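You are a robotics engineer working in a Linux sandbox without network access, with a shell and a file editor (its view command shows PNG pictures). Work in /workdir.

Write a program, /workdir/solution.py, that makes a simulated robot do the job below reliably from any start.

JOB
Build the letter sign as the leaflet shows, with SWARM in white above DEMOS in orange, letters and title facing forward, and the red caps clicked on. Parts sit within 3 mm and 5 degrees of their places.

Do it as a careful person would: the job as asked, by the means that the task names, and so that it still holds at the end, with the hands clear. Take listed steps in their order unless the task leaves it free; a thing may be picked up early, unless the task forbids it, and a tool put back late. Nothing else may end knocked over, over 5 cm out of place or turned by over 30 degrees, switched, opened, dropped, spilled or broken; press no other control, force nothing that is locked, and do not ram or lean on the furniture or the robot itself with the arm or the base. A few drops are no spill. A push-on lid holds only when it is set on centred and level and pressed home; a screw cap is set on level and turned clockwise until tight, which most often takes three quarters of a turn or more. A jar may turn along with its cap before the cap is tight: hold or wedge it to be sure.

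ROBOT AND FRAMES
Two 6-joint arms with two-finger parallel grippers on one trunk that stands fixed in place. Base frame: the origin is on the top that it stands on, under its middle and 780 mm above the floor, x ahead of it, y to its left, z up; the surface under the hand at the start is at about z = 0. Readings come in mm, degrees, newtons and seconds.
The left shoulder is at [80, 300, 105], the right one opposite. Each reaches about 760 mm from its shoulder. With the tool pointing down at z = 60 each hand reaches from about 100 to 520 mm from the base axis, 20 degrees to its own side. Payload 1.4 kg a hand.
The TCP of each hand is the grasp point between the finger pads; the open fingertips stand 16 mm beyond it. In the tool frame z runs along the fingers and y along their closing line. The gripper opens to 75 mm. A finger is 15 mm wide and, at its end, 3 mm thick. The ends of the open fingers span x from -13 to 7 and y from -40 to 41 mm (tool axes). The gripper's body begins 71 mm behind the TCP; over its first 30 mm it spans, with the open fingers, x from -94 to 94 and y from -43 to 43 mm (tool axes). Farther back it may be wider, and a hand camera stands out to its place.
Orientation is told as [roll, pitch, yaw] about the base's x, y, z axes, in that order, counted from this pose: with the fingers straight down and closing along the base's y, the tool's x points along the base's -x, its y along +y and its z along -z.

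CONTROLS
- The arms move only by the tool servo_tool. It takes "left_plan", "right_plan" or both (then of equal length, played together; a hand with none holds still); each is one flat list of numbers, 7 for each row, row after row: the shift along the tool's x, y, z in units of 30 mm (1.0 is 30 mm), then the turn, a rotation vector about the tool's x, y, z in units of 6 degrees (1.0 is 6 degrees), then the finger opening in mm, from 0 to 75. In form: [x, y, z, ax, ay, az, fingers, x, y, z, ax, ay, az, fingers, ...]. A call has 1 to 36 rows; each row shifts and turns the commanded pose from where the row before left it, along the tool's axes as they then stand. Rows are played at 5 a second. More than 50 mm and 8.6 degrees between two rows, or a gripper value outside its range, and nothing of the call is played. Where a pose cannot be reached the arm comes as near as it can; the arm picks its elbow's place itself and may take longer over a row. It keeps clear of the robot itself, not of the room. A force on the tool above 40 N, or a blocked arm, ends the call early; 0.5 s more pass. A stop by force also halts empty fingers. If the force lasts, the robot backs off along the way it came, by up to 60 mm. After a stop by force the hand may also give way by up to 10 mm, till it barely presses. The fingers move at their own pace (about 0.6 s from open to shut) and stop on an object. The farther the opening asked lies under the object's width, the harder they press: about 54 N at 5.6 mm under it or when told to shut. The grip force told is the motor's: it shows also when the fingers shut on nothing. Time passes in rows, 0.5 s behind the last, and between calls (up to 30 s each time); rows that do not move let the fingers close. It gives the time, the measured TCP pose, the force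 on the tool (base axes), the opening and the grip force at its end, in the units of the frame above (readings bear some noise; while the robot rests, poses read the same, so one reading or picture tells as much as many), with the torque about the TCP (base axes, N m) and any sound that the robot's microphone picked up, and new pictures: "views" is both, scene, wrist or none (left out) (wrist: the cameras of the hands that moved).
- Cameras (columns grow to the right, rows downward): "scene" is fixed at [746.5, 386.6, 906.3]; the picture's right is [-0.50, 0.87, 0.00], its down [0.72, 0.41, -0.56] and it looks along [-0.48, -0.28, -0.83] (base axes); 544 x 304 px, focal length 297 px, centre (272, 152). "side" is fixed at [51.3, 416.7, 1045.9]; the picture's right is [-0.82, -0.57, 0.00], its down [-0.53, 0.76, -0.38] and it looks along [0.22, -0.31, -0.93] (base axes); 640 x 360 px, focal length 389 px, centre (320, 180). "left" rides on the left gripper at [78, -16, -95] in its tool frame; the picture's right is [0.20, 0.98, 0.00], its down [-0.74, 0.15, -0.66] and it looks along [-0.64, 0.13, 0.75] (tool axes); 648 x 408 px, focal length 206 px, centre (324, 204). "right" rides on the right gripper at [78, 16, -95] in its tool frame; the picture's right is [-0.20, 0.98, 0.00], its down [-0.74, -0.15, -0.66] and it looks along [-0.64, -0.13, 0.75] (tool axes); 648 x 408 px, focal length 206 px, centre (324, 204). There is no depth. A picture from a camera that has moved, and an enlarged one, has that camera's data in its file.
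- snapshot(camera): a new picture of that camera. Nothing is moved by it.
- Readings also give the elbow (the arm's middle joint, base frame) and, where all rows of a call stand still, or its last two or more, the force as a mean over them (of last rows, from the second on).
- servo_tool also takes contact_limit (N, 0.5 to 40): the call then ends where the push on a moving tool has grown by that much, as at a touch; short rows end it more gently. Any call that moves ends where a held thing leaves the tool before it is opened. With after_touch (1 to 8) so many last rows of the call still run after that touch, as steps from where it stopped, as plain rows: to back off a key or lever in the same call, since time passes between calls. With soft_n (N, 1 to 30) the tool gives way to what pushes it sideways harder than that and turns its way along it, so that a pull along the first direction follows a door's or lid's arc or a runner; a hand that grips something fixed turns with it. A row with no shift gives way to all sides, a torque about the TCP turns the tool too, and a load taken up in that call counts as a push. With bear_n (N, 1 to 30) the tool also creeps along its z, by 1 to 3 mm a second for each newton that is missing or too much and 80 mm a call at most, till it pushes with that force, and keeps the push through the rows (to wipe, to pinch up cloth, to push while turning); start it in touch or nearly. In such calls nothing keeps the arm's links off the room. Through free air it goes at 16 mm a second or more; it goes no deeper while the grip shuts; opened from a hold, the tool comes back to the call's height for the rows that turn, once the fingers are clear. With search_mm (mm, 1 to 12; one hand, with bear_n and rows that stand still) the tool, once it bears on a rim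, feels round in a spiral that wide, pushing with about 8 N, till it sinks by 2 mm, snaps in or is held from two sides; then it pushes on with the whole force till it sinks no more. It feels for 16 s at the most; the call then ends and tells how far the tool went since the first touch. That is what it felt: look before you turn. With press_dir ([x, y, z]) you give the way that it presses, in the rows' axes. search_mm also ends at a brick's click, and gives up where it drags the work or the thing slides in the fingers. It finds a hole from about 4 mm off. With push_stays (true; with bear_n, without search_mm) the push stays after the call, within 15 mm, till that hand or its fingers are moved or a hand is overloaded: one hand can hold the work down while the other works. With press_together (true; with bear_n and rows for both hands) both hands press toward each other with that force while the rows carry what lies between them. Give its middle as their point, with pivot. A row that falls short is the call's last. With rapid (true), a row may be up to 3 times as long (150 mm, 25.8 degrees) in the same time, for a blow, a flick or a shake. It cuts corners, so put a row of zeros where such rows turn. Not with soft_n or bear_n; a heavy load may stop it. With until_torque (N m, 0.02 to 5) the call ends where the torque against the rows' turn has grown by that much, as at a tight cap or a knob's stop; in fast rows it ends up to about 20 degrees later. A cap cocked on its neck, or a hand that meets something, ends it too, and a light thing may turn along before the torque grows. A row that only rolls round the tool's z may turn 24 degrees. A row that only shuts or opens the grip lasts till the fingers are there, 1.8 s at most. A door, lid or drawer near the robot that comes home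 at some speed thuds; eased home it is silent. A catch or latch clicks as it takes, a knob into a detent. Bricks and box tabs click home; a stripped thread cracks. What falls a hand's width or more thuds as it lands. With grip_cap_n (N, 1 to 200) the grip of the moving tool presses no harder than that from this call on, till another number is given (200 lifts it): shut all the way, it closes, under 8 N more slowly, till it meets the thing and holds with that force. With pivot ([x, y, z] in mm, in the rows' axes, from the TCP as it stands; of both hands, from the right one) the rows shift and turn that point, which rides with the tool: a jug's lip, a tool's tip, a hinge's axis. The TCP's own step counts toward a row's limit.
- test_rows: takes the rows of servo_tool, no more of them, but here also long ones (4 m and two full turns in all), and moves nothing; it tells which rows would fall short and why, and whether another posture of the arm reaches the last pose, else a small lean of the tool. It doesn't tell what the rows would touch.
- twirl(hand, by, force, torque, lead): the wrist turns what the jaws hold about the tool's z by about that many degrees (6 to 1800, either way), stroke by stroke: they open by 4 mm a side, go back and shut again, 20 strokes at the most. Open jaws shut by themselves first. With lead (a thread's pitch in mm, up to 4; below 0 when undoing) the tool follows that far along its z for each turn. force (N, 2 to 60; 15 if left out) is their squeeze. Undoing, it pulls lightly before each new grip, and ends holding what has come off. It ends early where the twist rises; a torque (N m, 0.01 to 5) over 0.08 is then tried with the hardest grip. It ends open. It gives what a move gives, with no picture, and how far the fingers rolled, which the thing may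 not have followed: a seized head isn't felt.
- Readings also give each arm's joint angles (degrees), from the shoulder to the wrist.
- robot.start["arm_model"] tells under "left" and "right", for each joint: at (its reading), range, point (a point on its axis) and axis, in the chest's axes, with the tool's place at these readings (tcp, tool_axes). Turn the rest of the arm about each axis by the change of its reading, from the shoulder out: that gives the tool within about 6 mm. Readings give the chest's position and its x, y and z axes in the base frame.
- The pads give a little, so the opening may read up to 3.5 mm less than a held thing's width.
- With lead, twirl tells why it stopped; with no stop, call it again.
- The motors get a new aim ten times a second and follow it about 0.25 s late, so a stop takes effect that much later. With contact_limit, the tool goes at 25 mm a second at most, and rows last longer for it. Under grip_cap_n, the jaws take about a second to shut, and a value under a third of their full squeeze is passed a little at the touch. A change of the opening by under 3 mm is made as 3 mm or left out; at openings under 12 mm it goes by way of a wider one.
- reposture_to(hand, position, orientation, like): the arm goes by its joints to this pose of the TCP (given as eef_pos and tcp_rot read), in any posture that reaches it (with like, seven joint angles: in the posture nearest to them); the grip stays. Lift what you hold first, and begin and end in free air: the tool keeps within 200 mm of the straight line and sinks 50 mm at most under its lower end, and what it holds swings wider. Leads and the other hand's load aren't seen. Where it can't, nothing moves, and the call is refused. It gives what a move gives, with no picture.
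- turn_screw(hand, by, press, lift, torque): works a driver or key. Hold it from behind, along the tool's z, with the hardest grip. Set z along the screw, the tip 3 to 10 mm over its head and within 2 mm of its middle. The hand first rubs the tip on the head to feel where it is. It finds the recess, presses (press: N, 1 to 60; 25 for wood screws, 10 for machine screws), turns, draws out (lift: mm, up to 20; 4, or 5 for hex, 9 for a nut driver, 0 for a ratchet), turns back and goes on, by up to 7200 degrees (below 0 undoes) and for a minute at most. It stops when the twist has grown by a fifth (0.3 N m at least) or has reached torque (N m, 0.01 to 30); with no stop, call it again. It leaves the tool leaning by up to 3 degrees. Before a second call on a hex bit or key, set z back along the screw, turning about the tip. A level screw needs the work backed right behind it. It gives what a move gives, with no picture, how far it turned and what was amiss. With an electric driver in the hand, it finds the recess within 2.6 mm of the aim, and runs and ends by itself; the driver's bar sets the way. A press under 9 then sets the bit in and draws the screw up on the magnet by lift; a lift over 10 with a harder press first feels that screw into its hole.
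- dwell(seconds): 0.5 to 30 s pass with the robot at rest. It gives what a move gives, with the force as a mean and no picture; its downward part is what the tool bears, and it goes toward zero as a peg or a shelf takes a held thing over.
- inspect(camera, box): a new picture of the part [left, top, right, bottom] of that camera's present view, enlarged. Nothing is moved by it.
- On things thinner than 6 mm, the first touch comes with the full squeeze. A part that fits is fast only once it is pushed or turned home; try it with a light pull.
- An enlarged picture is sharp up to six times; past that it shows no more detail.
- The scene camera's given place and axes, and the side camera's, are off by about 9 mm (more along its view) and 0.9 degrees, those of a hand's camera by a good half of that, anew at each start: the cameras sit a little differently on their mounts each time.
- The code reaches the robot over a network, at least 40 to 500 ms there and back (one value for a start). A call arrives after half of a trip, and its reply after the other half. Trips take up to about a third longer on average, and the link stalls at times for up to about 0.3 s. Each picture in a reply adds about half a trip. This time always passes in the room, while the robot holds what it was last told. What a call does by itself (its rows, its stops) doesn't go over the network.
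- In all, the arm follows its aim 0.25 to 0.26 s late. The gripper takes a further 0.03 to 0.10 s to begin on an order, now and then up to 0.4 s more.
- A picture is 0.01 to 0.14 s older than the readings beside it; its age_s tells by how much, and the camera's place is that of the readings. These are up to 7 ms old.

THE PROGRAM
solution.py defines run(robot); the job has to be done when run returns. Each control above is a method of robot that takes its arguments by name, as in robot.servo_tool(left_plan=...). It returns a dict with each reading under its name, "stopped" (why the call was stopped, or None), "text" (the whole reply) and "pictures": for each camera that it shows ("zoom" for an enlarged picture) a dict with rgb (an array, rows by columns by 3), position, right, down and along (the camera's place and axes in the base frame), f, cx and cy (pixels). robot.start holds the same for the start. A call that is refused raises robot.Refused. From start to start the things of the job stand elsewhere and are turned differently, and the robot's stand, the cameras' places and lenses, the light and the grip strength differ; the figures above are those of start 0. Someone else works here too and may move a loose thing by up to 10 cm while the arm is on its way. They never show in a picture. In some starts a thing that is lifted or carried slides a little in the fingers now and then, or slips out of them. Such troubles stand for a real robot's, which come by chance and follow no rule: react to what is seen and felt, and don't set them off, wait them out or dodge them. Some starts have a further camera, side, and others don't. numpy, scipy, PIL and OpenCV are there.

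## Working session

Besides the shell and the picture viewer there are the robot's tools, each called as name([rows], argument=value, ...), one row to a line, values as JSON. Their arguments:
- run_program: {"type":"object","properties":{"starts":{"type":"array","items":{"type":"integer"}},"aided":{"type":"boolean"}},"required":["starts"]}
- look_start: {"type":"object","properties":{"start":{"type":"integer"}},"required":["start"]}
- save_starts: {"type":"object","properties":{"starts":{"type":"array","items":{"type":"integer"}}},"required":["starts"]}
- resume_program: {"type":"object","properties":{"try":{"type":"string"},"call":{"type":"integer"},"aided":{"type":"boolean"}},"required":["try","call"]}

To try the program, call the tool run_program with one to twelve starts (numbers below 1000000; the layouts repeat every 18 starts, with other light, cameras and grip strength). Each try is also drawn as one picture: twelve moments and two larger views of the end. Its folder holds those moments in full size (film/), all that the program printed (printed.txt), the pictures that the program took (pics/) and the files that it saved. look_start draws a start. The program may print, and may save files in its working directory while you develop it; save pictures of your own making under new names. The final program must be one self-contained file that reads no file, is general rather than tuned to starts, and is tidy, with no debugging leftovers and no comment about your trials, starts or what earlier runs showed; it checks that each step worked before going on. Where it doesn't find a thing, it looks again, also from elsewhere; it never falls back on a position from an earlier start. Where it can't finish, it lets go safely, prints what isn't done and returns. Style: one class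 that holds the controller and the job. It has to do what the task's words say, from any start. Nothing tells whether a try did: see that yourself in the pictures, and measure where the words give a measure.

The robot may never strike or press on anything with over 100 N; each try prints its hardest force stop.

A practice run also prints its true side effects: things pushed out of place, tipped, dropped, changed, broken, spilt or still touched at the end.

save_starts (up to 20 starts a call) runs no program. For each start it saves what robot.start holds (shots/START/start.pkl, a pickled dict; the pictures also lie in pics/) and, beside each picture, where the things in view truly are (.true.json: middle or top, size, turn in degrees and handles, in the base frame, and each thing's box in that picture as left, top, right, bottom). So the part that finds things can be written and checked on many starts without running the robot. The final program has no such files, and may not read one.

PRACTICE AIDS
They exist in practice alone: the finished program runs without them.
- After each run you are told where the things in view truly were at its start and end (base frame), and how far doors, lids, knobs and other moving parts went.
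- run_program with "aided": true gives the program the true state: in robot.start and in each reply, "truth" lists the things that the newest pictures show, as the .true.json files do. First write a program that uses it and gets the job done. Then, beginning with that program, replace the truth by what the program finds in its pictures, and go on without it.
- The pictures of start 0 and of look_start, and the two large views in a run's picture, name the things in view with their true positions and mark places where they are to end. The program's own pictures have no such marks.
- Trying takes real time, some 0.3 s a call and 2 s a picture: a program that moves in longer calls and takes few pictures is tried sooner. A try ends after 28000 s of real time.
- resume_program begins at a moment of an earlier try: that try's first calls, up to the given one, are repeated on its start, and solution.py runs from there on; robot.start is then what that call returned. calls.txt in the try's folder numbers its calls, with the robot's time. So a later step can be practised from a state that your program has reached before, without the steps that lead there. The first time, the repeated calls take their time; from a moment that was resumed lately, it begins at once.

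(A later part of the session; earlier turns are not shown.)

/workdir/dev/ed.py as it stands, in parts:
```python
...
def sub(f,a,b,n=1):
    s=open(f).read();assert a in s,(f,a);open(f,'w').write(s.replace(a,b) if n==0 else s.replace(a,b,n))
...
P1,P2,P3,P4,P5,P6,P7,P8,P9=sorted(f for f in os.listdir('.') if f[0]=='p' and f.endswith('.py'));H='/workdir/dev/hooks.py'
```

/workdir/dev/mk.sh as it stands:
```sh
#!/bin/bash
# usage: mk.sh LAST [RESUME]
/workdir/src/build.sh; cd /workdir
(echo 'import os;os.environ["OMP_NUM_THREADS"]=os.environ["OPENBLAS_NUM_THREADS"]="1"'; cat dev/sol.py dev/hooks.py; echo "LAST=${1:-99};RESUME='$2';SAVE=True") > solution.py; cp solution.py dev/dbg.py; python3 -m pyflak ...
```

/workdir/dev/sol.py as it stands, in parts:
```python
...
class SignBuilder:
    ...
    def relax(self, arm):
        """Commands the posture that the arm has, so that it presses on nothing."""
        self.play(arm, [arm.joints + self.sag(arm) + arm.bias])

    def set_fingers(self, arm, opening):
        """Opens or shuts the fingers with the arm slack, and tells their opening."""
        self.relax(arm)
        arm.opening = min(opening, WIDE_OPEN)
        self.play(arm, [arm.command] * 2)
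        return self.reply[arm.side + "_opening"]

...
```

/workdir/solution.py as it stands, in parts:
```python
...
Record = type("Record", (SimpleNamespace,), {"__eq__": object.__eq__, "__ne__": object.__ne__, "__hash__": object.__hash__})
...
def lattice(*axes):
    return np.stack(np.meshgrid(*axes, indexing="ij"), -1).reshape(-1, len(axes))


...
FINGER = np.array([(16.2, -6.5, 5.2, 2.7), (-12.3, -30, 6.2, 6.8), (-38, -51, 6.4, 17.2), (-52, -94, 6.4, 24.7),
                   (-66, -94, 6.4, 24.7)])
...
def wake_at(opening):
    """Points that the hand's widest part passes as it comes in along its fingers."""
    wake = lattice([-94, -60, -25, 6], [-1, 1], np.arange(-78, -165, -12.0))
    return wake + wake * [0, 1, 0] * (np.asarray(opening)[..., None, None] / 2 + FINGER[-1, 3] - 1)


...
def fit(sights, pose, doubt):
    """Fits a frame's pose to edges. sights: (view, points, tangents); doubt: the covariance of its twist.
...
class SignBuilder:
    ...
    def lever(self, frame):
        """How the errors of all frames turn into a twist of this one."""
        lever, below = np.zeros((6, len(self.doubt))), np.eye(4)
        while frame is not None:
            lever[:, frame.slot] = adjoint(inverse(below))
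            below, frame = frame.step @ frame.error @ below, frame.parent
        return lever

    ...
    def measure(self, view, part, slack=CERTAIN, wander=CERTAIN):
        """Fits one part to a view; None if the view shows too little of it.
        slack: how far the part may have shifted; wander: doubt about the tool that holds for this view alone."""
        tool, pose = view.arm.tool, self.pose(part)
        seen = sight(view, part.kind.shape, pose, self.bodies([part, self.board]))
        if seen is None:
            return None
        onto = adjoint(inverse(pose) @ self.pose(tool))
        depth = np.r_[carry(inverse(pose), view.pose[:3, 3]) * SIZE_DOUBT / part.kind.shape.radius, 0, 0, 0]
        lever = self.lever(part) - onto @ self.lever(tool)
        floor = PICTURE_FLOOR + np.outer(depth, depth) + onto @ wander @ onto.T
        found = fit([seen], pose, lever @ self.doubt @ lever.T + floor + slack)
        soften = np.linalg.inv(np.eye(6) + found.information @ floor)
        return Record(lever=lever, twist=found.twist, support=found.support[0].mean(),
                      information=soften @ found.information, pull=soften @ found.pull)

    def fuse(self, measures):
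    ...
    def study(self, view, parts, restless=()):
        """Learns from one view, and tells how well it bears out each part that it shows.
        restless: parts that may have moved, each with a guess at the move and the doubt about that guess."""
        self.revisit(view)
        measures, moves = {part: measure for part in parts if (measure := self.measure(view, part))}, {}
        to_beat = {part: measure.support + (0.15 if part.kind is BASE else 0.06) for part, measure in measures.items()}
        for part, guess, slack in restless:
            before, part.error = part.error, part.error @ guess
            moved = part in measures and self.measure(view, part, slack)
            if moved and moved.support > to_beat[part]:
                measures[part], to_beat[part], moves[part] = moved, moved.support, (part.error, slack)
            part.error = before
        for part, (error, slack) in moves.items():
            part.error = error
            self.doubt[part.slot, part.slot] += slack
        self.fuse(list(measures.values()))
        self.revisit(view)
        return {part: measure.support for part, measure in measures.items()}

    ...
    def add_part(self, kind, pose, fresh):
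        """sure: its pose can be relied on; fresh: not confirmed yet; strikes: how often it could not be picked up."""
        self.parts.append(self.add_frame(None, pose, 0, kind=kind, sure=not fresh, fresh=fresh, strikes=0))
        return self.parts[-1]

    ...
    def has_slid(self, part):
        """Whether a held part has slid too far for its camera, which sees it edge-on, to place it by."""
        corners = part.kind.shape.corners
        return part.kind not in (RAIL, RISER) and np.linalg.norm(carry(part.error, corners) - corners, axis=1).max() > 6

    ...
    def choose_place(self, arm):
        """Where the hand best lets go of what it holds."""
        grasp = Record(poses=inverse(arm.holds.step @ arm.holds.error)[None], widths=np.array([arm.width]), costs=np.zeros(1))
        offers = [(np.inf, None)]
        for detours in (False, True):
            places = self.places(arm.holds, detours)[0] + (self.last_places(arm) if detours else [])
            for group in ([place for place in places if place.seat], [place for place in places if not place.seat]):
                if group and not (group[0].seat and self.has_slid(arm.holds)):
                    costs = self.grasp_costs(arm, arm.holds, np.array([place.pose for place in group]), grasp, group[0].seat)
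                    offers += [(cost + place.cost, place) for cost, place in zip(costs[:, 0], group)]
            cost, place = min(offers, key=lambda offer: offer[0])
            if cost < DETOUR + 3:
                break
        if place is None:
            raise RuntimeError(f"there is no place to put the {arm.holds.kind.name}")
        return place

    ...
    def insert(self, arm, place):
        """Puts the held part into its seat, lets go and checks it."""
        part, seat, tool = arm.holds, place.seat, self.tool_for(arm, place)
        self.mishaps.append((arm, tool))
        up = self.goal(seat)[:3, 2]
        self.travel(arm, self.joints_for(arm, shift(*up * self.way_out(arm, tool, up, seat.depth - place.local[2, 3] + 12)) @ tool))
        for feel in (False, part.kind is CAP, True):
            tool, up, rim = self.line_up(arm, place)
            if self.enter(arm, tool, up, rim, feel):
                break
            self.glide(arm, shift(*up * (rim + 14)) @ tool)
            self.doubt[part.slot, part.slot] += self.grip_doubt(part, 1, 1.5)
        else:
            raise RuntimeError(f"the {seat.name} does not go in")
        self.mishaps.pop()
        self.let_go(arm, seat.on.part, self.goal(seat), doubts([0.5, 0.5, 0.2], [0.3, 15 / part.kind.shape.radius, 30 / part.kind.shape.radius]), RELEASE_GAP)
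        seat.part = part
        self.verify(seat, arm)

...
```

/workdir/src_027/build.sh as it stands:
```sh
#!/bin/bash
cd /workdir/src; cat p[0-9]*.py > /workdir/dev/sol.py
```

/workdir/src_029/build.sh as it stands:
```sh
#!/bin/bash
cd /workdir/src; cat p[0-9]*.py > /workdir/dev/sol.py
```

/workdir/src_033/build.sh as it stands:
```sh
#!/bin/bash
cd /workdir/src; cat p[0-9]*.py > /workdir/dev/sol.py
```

View /workdir/v/a.png

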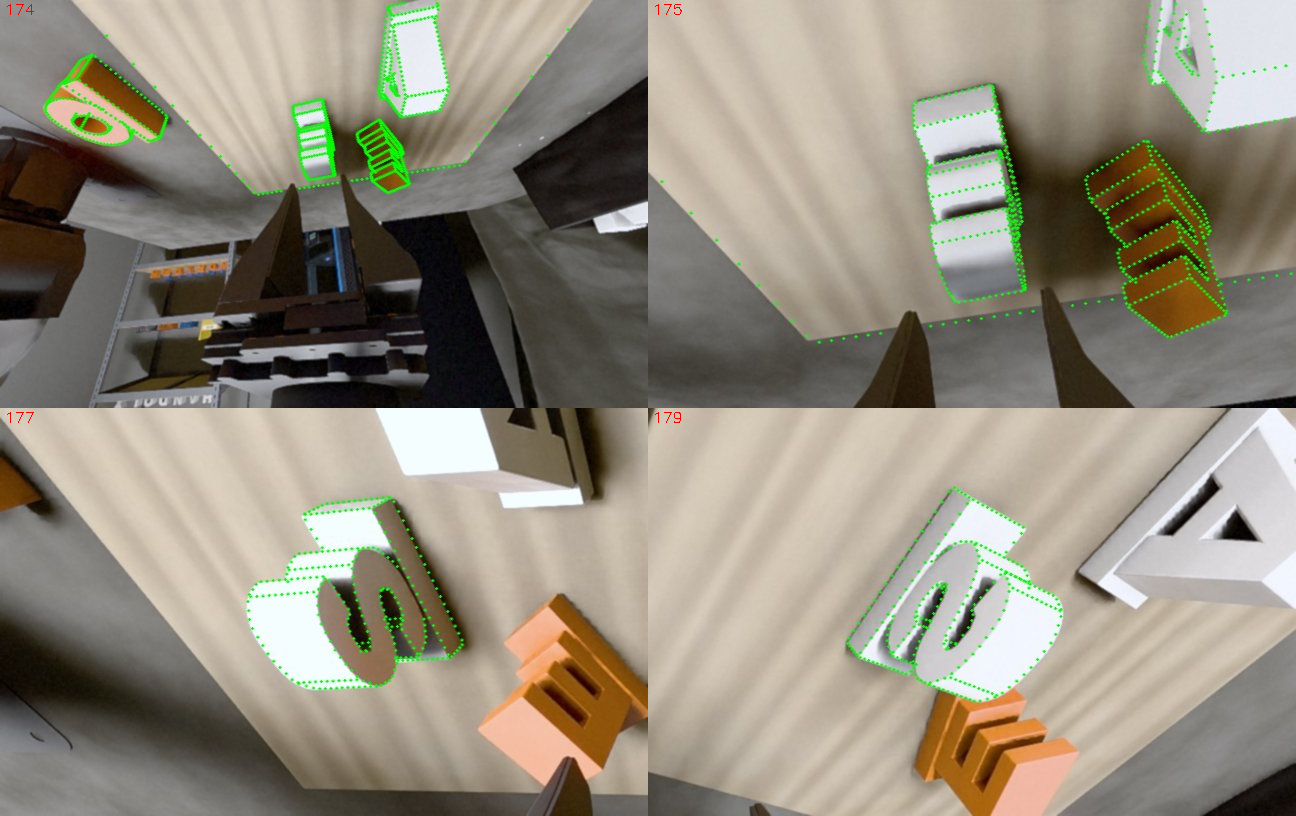

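```bash
cd /workdir/dev; cat ed.py; cat par.sh; cat t21.py; (time ./par.sh t21.py) > /tmp/before.txt 2>&1; cat /tmp/before.txt | cut -c1-220
```

```text
import os;os.chdir('/workdir/src')
def sub(f,a,b,n=1):
    s=open(f).read();assert a in s,(f,a);open(f,'w').write(s.replace(a,b) if n==0 else s.replace(a,b,n))
def cut(f,a,b,new):
    s=open(f).read();i=s.index(a);j=s.index(b,i) if b else len(s);open(f,'w').write(s[:i]+new+s[j:])
P1,P2,P3,P4,P5,P6,P7,P8,P9=sorted(f for f in os.listdir('.') if f[0]=='p' and f.endswith('.py'));H='/workdir/dev/hooks.py'
#!/bin/bash
export OMP_NUM_THREADS=1 OPENBLAS_NUM_THREADS=1
cd /workdir/src; ./build.sh; cd ../dev
python3 $1 0 1 2 3 4 5 6 7 8 > /tmp/a.txt 2>&1 & python3 $1 9 10 11 12 13 14 15 16 17 > /tmp/b.txt 2>&1; wait; cat /tmp/a.txt /tmp/b.txt
from t12 import *
import sol
n=[0];cl=sol.body_gap
def count(j):
    n[0]+=j.shape==(50,6);return cl(j)
sol.body_gap=count
def go(B,arm,q,log):
    if arm is not B.busy: go(B,B.busy,parked(B.busy.side),log);B.busy=arm
    n[0]=0
    try:
        w=B.arch(arm,q);g=clearances(carry(B.tools_at(arm,w),B.cloud(arm)),B.obstacles(arm)).min(1);bg=cl(w).min()
        log.append((n[0],g.min(),min(g[0],g[-1]),bg))
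    except RuntimeError: log.append((999,0,0,0))
    B.set_joints(arm,q)
def back(B,arm,least):
    tool=B.pose(arm.tool);away=UP if arm.holds else -tool[:3,2]
    B.set_joints(arm,B.joints_for(arm,shift(*away*B.way_out(arm,tool,away,least))@tool))
for s in map(int,sys.argv[1:]):
    B=world(s);t=time.time();out=[];log=[]
    for a in B.arms: B.set_joints(a,parked(a.side))
    for seat in B.seats[1:]:
        txt=''
        try:
            for hop in range(7):
                if not B.loose(seat.kind): txt='none';break
                B.seat=seat;g=B.next_grasp();txt+='' if g.part.kind is seat.kind else '!'+g.part.kind.name[-3:];arm,part=g.arm,g.part;tool=B.pose(part)@g.pose
                arm.opening=min(g.width+2*FINGER_GAP,75)
                go(B,arm,B.joints_for(arm,tool@shift(z=-B.way_out(arm,tool,-tool[:3,2],12))),log)
                B.set_joints(arm,B.joints_for(arm,tool));part.origin=B.pose(part)@g.alike;B.settle(part,arm.tool,part.origin,0);arm.holds,arm.width=part,g.width
                back(B,arm,8)
                pl=B.choose_place(arm);t2=B.tool_for(arm,pl)
                go(B,arm,B.joints_for(arm,shift(z=B.way_out(arm,t2,UP,12+(seat.depth-pl.local[2,3] if pl.seat else 0)))@t2),log)
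                B.set_joints(arm,B.joints_for(arm,t2));arm.holds=None;arm.opening=min(75,g.width+2*(RELEASE_GAP if pl.seat else FINGER_GAP))
                txt+=f'{arm.side[0]}{g.cost:.0f}'+(f'/{180-tilt_of(tool):.0f}>{180-tilt_of(t2):.0f}' if max(180-tilt_of(tool),180-tilt_of(t2))>14 else '')
                if pl.seat:
                    txt+='^' if pl.local[2,3] else '';B.settle(part,seat.on.part,B.goal(seat),0);seat.part=part;back(B,arm,15);break
                txt+=f'@{pl.rest[0,3]:.0f},{pl.rest[1,3]:.0f} ';B.settle(part,None,pl.rest,0);back(B,arm,15)
        except RuntimeError as e: txt+='FAIL '+str(e)[:20]
        if not seat.part:
            B.busy.holds=None
            if not B.loose(seat.kind): B.parts.append(B.add_frame(None,np.eye(4),0,kind=seat.kind))
            p=B.loose(seat.kind)[0];B.settle(p,seat.on.part,B.goal(seat),0);seat.part=p
        out+=[seat.name.split()[-1][:3]+':'+txt]*(txt.count('@')>1 or 'FAIL' in txt or '!' in txt)
    L=np.array(log)
    print(s,f'{time.time()-t:.0f}s',' '.join(out),'| arches',len(L),'iters mean',L[:,0].mean().round(),'hard',[tuple(int(v) for v in l) for l in L if l[0]>80 or l[1]<5 or l[3]<3],flush=True)
0 37s S:l22@188,547 l13/35>42@165,560 l1 | arches 54 iters mean 12.0 hard []
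1 11s  | arches 50 iters mean 9.0 hard []
2 14s  | arches 54 iters mean 12.0 hard []
3 14s  | arches 54 iters mean 11.0 hard []
4 20s  | arches 56 iters mean 12.0 hard []
5 15s  | arches 50 iters mean 15.0 hard []
6 24s  | arches 54 iters mean 6.0 hard []
7 16s  | arches 54 iters mean 10.0 hard []
8 93s cap:!e Dl5@135,-70 !e Rl5@120,80 l18/30>48@405,5 r1 | arches 56 iters mean 12.0 hard [(84, 13, 13, 80)]
9 39s cap:l23@305,447 l17/30>48@300,455 l5 | arches 52 iters mean 7.0 hard []
10 35s  | arches 60 iters mean 12.0 hard []
11 302s tit:!e Er5@120,20 !e Sr6@105,95 r20/36>42@105,-85 l2 cap:!e Ml5@105,-85 !e Wl6@360,65 !e Sl5@105,-145 !e Ml6@360,-10 l33/27>48@330,401 l19/36>42@360,-85 r2 | arches 69 iters mean 11.0 hard [(32, 0, 0, 15)]
12 63s R:!e Ml6@120,-70 l24/19>19@390,308 l13/41>36@120,80 r1 | arches 62 iters mean 10.0 hard []
13 43s O:r25@345,-343 r13/41>36@135,-70 r1^ | arches 58 iters mean 10.0 hard [(7, 1, 2, 121)]
14 22s  | arches 56 iters mean 13.0 hard [(82, 13, 13, 47)]
15 10s  | arches 50 iters mean 12.0 hard []
16 10s  | arches 42 iters mean 11.0 hard []
17 11s  | arches 52 iters mean 11.0 hard []

real	8m59.366s
user	12m16.591s
sys	0m44.118s
```

```bash
cd /workdir/dev; cat > e_.py <<'E'
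from ed import *
sub(P5,'''        """Fits one part to a view; None if the view shows too little of it.
        slack:''','''        """Fits one part to a view; None if the view shows too little of it. Its credit falls as the fit strays.
        slack:''')
sub(P5,'''        found = fit([seen], pose, lever @ self.doubt @ lever.T + floor + slack)
        soften = np.linalg.inv(np.eye(6) + found.information @ floor)
        return Record(lever=lever, twist=found.twist, support=found.support[0].mean(),
                      information=soften @ found.information, pull=soften @ found.pull)
''','''        doubt = lever @ self.doubt @ lever.T + floor + slack
        found = fit([seen], pose, doubt)
        soften, support = np.linalg.inv(np.eye(6) + found.information @ floor), found.support[0].mean()
        return Record(lever=lever, twist=found.twist, information=soften @ found.information, pull=soften @ found.pull,
                      support=support, credit=support - 0.012 * found.twist @ np.linalg.solve(doubt, found.twist))
''')
sub(P5,"to_beat = {part: measure.support + (","to_beat = {part: measure.credit + (")
sub(P5,'''            if moved and moved.support > to_beat[part]:
                measures[part], to_beat[part], moves[part] = moved, moved.support, (part.error, slack)''','''            if moved and moved.credit > to_beat[part]:
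                measures[part], to_beat[part], moves[part] = moved, moved.credit, (part.error, slack)''')
sub(P1,'''    """Points that the hand's widest part passes as it comes in along its fingers."""
    wake = lattice([-94, -60, -25, 6], [-1, 1], np.arange(-78, -165, -12.0))
    return wake + wake * [0, 1, 0] * (np.asarray(opening)[..., None, None] / 2 + FINGER[-1, 3] - 1)
''','''    """Points that the hand's widest part and its camera pass as it comes in along its fingers."""
    fingers = lattice([-94, -60, -25, 6], [-1, 1], np.arange(-78, -165, -12.0))
    camera = lattice([93], [-29, -10, 10, 29], np.arange(-82, -145, -12.0))
    widening = np.vstack([fingers * [0, 1, 0], 0 * camera])
    return np.vstack([fingers, camera]) + widening * (np.asarray(opening)[..., None, None] / 2 + FINGER[-1, 3] - 1)
''')
sub(P9,'''        else:
            raise RuntimeError(f"the {seat.name} does not go in")''','''        else:
            part.strikes += 1
            raise RuntimeError(f"the {seat.name} does not go in")''')
sub(P8,'''if group and not (group[0].seat and self.has_slid(arm.holds)):''','''if group and not (group[0].seat and regrasp):''')
sub(P8,'''        offers = [(np.inf, None)]
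''','''        offers, regrasp = [(np.inf, None)], self.has_slid(arm.holds) or arm.holds.strikes >= 2
''')
sub(P8,'''"""Where the hand best lets go of what it holds."""''','''"""Where the hand best lets go of what it holds. A part that has slid, or keeps missing its seat, is put down."""''')
sub(P6,'strikes: how often it could not be picked up.','strikes: how often handling it failed.')
E
python3 e_.py; ./mk.sh -1 '/workdir/runs/034_start59/state7.pkl@370,/workdir/runs/034_start62/state9.pkl@574,/workdir/runs/034_start67/state7.pkl@'$(grep "SEAT 7" ../runs/034_start67/log.txt | sed 's/.* \([0-9]*\)s\].*/\1/'); grep -h "SEAT 7" ../runs/034_start67/log.txt; tail -1 ../solution.py; grep -n "strikes" ../src/*.py | cut -c1-170
```

```text
[267 327s] SEAT 7 upper left cap cpu 39
LAST=-1;RESUME='/workdir/runs/034_start59/state7.pkl@370,/workdir/runs/034_start62/state9.pkl@574,/workdir/runs/034_start67/state7.pkl@327';SAVE=True
../src/p6_find.py:137:        """sure: its pose can be relied on; fresh: not confirmed yet; strikes: how often handling it failed."""
../src/p6_find.py:138:        self.parts.append(self.add_frame(None, pose, 0, kind=kind, sure=not fresh, fresh=fresh, strikes=0))
../src/p6_find.py:167:        suspect = part.strikes >= 3 or (part.fresh and part.kind is TITLE)
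../src/p6_find.py:340:        part.sure, part.strikes = False, part.strikes + 1
../src/p8_plan.py:151:        offers, regrasp = [(np.inf, None)], self.has_slid(arm.holds) or arm.holds.strikes >= 2
../src/p9_job.py:57:        arm.holds, arm.width, part.strikes, part.origin = part, grasp.width, 0, pose
../src/p9_job.py:174:            part.strikes += 1
```

```bash
cd /workdir/dev; cat > e_.py <<'E'
from ed import *
sub(P9,'''        self.relax(arm)
        arm.holds = None
''','''        self.relax(arm)
        arm.holds, part.strikes = None, 0
''')
E
python3 e_.py; ./mk.sh -1 '/workdir/runs/034_start59/state7.pkl@370,/workdir/runs/034_start62/state9.pkl@574,/workdir/runs/034_start67/state7.pkl@327'
```

```text
(no output)
```

resume_program(try="034_start59", call=314)

```text
start 59: the program ran to its end; ended at 404 s after 30 calls; force stops 0; side effects: none; picture: runs/035_start59/film.png
truly, at the start (base frame, mm): sign base middle [221.0, 152.0, 28.0], turned -97.0 degrees; title block middle [190.0, -133.0, 20.0], turned -27.0 degrees; letter rail middle [339.0, 131.0, 14.0], turned -90.0 degrees; letter rail middle [408.0, 131.0, 14.0], turned -90.0 degrees; square riser middle [401.0, -119.0, 55.0], turned -90.0 degrees; square riser middle [400.0, -194.0, 55.0], turned -90.0 degrees; sign letter s middle [335.0, -176.0, 32.0], turned -99.0 degrees; sign letter w middle [265.0, 462.0, 32.0], turned -90.0 degrees; sign letter a middle [321.0, -89.0, 32.0], turned -23.0 degrees; sign letter r middle [199.0, 377.0, 32.0], turned -90.0 degrees; sign letter m middle [330.0, 462.0, 32.0], turned -90.0 degrees; sign letter d middle [146.0, 413.0, 30.0], turned -123.0 degrees; sign letter e middle [196.0, -76.0, 32.0], turned 9.0 degrees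; sign letter m middle [278.0, 391.0, 32.0], turned -98.0 degrees; sign letter o middle [260.0, -198.0, 32.0], turned -90.0 degrees; sign letter s middle [352.0, 348.0, 32.0], turned -29.0 degrees
truly, at the end (base frame, mm): sign base middle [221.0, 152.0, 28.0], turned -97.0 degrees; title block middle [172.0, 159.0, 26.0], turned -97.0 degrees; letter rail middle [259.0, 147.0, 90.0], turned -97.0 degrees; letter rail middle [203.0, 154.0, 30.0], turned -97.0 degrees; square riser middle [239.0, -12.0, 61.0], turned -97.0 degrees; square riser middle [279.0, 307.0, 61.0], turned -97.0 degrees; sign letter s middle [335.0, -176.0, 32.0], turned -99.0 degrees; sign letter w middle [265.0, 462.0, 32.0], turned -90.0 degrees; sign letter a middle [321.0, -89.0, 32.0], turned -23.0 degrees; sign letter r middle [199.0, 377.0, 32.0], turned -90.0 degrees; sign letter m middle [330.0, 462.0, 32.0], turned -90.0 degrees; sign letter d middle [145.0, 413.0, 30.0], turned -123.0 degrees; sign letter e middle [196.0, -76.0, 32.0], turned 9.0 degrees; sign letter m middle [278.0, 391.0, 32.0], turned -98.0 degrees; sign letter o middle [260.0, -198.0, 32.0], turned -90.0 degrees; sign letter s middle [352.0, 348.0, 32.0], turned -29.0 degrees
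Not done: lower right cap, upper right cap, white S, white W, white A,
```

resume_program(try="034_start67", call=267)

```text
start 67: the program ran to its end; ended at 365 s after 29 calls; force stops 0; side effects: none; picture: runs/036_start67/film.png
truly, at the start (base frame, mm): sign base middle [281.0, -18.0, 28.0], turned -90.0 degrees; title block middle [314.0, -245.0, 20.0], turned -130.0 degrees; letter rail middle [394.0, -18.0, 14.0], turned -90.0 degrees; letter rail middle [463.0, -18.0, 14.0], turned -90.0 degrees; square riser middle [457.0, -268.0, 55.0], turned -90.0 degrees; square riser middle [457.0, -343.0, 55.0], turned -90.0 degrees; sign letter s middle [316.0, -317.0, 32.0], turned 93.0 degrees; sign letter w middle [464.0, 202.0, 32.0], turned 74.0 degrees; sign letter a middle [382.0, -268.0, 32.0], turned -90.0 degrees; sign letter r middle [215.0, 222.0, 32.0], turned 114.0 degrees; sign letter m middle [382.0, 312.0, 32.0], turned -90.0 degrees; sign letter d middle [317.0, 227.0, 32.0], turned -90.0 degrees; sign letter e middle [377.0, -350.0, 32.0], turned 122.0 degrees; sign letter m middle [292.0, 306.0, 32.0], turned -93.0 degrees; sign letter o middle [168.0, -266.0, 12.0], turned 98.0 degrees; sign letter s middle [380.0, 245.0, 32.0], turned 6.0 degrees
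truly, at the end (base frame, mm): sign base middle [281.0, -18.0, 28.0], turned -90.0 degrees; title block middle [231.0, -18.0, 26.0], turned -90.0 degrees; letter rail middle [318.0, -18.0, 90.0], turned -90.0 degrees; letter rail middle [263.0, -18.0, 30.0], turned -90.0 degrees; square riser middle [319.0, 143.0, 61.0], turned 0.0 degrees; sign letter s middle [316.0, -317.0, 32.0], turned 93.0 degrees; sign letter w middle [464.0, 202.0, 32.0], turned 74.0 degrees; sign letter a middle [382.0, -268.0, 32.0], turned -90.0 degrees; sign letter r middle [215.0, 222.0, 32.0], turned 114.0 degrees; sign letter m middle [382.0, 312.0, 32.0], turned -90.0 degrees; sign letter d middle [317.0, 227.0, 32.0], turned -90.0 degrees; sign letter e middle [377.0, -350.0, 32.0], turned 122.0 degrees; sign letter m middle [292.0, 306.0, 32.0], turned -93.0 degrees; sign letter o middle [168.0, -266.0, 12.0], turned 98.0 degrees; sign letter s middle [380.0, 245.0, 32.0], turned 6.0 degrees; locking cap middle [269.0, 223.0, 16.0], turned 61.0 degrees
Not done: lower right cap, upper right cap, white S, white W, white A,
```

```bash
cd /workdir; for d in runs/035* runs/036*; do echo $d; grep -E "PLACE|see#.* cap 0|height|PRINT|pressed|VERIFY" $d/log.txt | cut -c1-110 | uniq; done; cd dev; ./par.sh t21.py | cut -c1-220
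```

```text
runs/035_start59
[3 377s]  see#1 f206 cap 0.85 d [ 0.4  1.   0.9  0.   0.1 -0. ] tool [ 0.7 -0.   0.8  0.2  0.  -0. ] board6 oM
[4 377s]  see#2 f510 cap 0.81 d [-0.  -0.2  0.1  0.  -0.1 -0.2] tool [-0.1  0.2  0.1  0.   0.  -0. ] board29 c
[8 382s] PLACE upper left cap [281. 315.  98.] tilt 0 lean 6
[11 386s]  see#4 f462 cap 0.67 d [ 0.  -0.2  0.2  0.4 -0.1  0. ] tool [-0.1  0.   0.  -0.   0.   0. ] rail81 b
[13 387s]  see#5 f456 cap 0.69 d [ 0.   0.1 -0.   0.4 -0.   0. ] tool [-0.4 -0.1  0.   0.1 -0.1  0. ] rail82 b
[15 388s]  see#6 f452 cap 0.70 d [ 0.   0.  -0.   0.3 -0.   0. ] tool [ 0.   0.2 -0.  -0.   0.   0. ] rail80 b
[17 390s]  see#7 f452 cap 0.77 d [ 0.   0.  -0.   0.2 -0.   0. ] tool [ 0.  -0.2  0.2  0.   0.   0. ] rail80 b
[19 391s]  see#8 f452 cap 0.77 d [ 0.  -0.  -0.   0.2 -0.   0. ] tool [ 0.2  0.   0.  -0.   0.1 -0. ] rail80 b
[20 393s]  height 0.66
[21 394s]  height 0.03
[23 397s]  pressed True [-0.6  0.2 -0.5]
[28 401s]  see#9 f206 cap 0.86 d [ 0.1  0.2  0.1  0.   0.  -0. ] tool [-0.  -0.1  0.1 -0.   0.1 -0. ] rail80 r
[29 401s]  see#10 f510 cap 0.75 d [ 0.  -0.1 -0.1  0.  -0.1  0. ] tool [-0.  0. -0.  0.  0. -0.] rail85 board9
[29 401s] VERIFY upper left cap [ 0.1  0.1  0.  -0.  -0.   0. ] ok
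[30 404s] PRINT Not done: lower right cap, upper right cap, white S, white W, white A, white R, white M, orang
runs/036_start67
[3 335s]  see#1 f206 cap 0.80 d [ 0.8  1.4 -0.9  0.1  0.1  0.1] tool [ 0.1 -1.2 -0.9  0.   0.  -0.1] board95 o
[4 335s]  see#2 f516 cap 0.77 d [-0.2 -0.   0.1  0.1 -0.1 -0.3] tool [-0.  -0.   0.1  0.   0.  -0. ] board92 w
[6 337s]  see#3 f498 cap 0.73 d [-0.1  0.   0.   0.1 -0.1 -0.4] tool [-0.1  0.   0.   0.   0.   0. ] board96 w
[10 342s] PLACE upper left cap [324. 149.  98.] tilt 0 lean 6
[13 345s]  see#5 f464 cap 0.82 d [ 0.3 -0.4  0.3 -0.7 -0.3  0. ] tool [ 0.  0. -0.  0. -0. -0.] rail81 board97
[15 347s]  see#6 f457 cap 0.80 d [ 0.  -0.1 -0.  -0.2 -0.1  0. ] tool [-0.4 -0.2 -0.2  0.  -0.1 -0. ] rail81 b
[17 349s]  see#7 f455 cap 0.78 d [ 0.  -0.  -0.  -0.1 -0.   0. ] tool [ 0.1  0.1  0.  -0.   0.   0. ] rail80 b
[18 351s]  height 0.49
[19 352s]  height -0.11
[20 354s]  height -1.06
[22 357s]  pressed True [ 1.3  0.  -0.7]
[27 361s]  see#8 f206 cap 0.78 d [-0.1  0.4  0.3  0.   0.  -0.1] tool [ 0.3 -0.1  0.2 -0.   0.1  0. ] rail79 r
[28 361s]  see#9 f504 cap 0.80 d [ 0.  -0.1 -0.1  0.1  0.2  0.2] tool [-0. -0. -0.  0.  0. -0.] rail85 board97
[28 361s] VERIFY upper left cap [ 0.   0.  -0.   0.   0.2  0.2] ok
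[29 365s] PRINT Not done: lower right cap, upper right cap, white S, white W, white A, white R, white M, orang
0 36s S:l22@188,547 l13/35>42@165,560 l1 | arches 54 iters mean 12.0 hard []
1 11s  | arches 50 iters mean 9.0 hard []
2 13s  | arches 54 iters mean 12.0 hard []
3 11s  | arches 54 iters mean 11.0 hard []
4 16s  | arches 56 iters mean 12.0 hard []
5 12s  | arches 50 iters mean 15.0 hard []
6 21s  | arches 54 iters mean 6.0 hard []
7 13s  | arches 54 iters mean 10.0 hard []
8 86s cap:!e Dl5@135,-70 !e Rl5@120,80 l19/30>48@405,5 r1 | arches 56 iters mean 12.0 hard [(84, 13, 13, 80)]
9 38s cap:l23@305,447 l17/30>48@300,455 l5 | arches 52 iters mean 7.0 hard []
10 29s  | arches 60 iters mean 12.0 hard []
11 236s tit:!e Er5@120,20 !e Sr6@105,95 r20/36>42@105,-85 l2 cap:!e Ml5@105,-85 !e Wl6@360,65 !e Sl5@105,-145 l35/27>48@370,193 r19/36>42@405,-40 r2 | arches 67 iters mean 11.0 hard [(32, 0, 0, 15)]
12 53s R:!e Ml6@120,-70 l24/19>19@390,308 l13/41>36@120,80 r1 | arches 62 iters mean 11.0 hard []
13 45s O:r26@345,-343 r13/41>36@135,-70 r1^ | arches 60 iters mean 11.0 hard []
14 20s  | arches 56 iters mean 13.0 hard []
15 8s  | arches 50 iters mean 11.0 hard []
16 9s  | arches 42 iters mean 11.0 hard []
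17 11s  | arches 52 iters mean 11.0 hard []
```

```bash
cd /workdir; ls runs | tail -4; cp -r src src_037; cd dev; ./mk.sh 99; tail -1 ../solution.py
```

```text
034_start72
034_start83
035_start59
036_start67
LAST=99;RESUME='';SAVE=True
```

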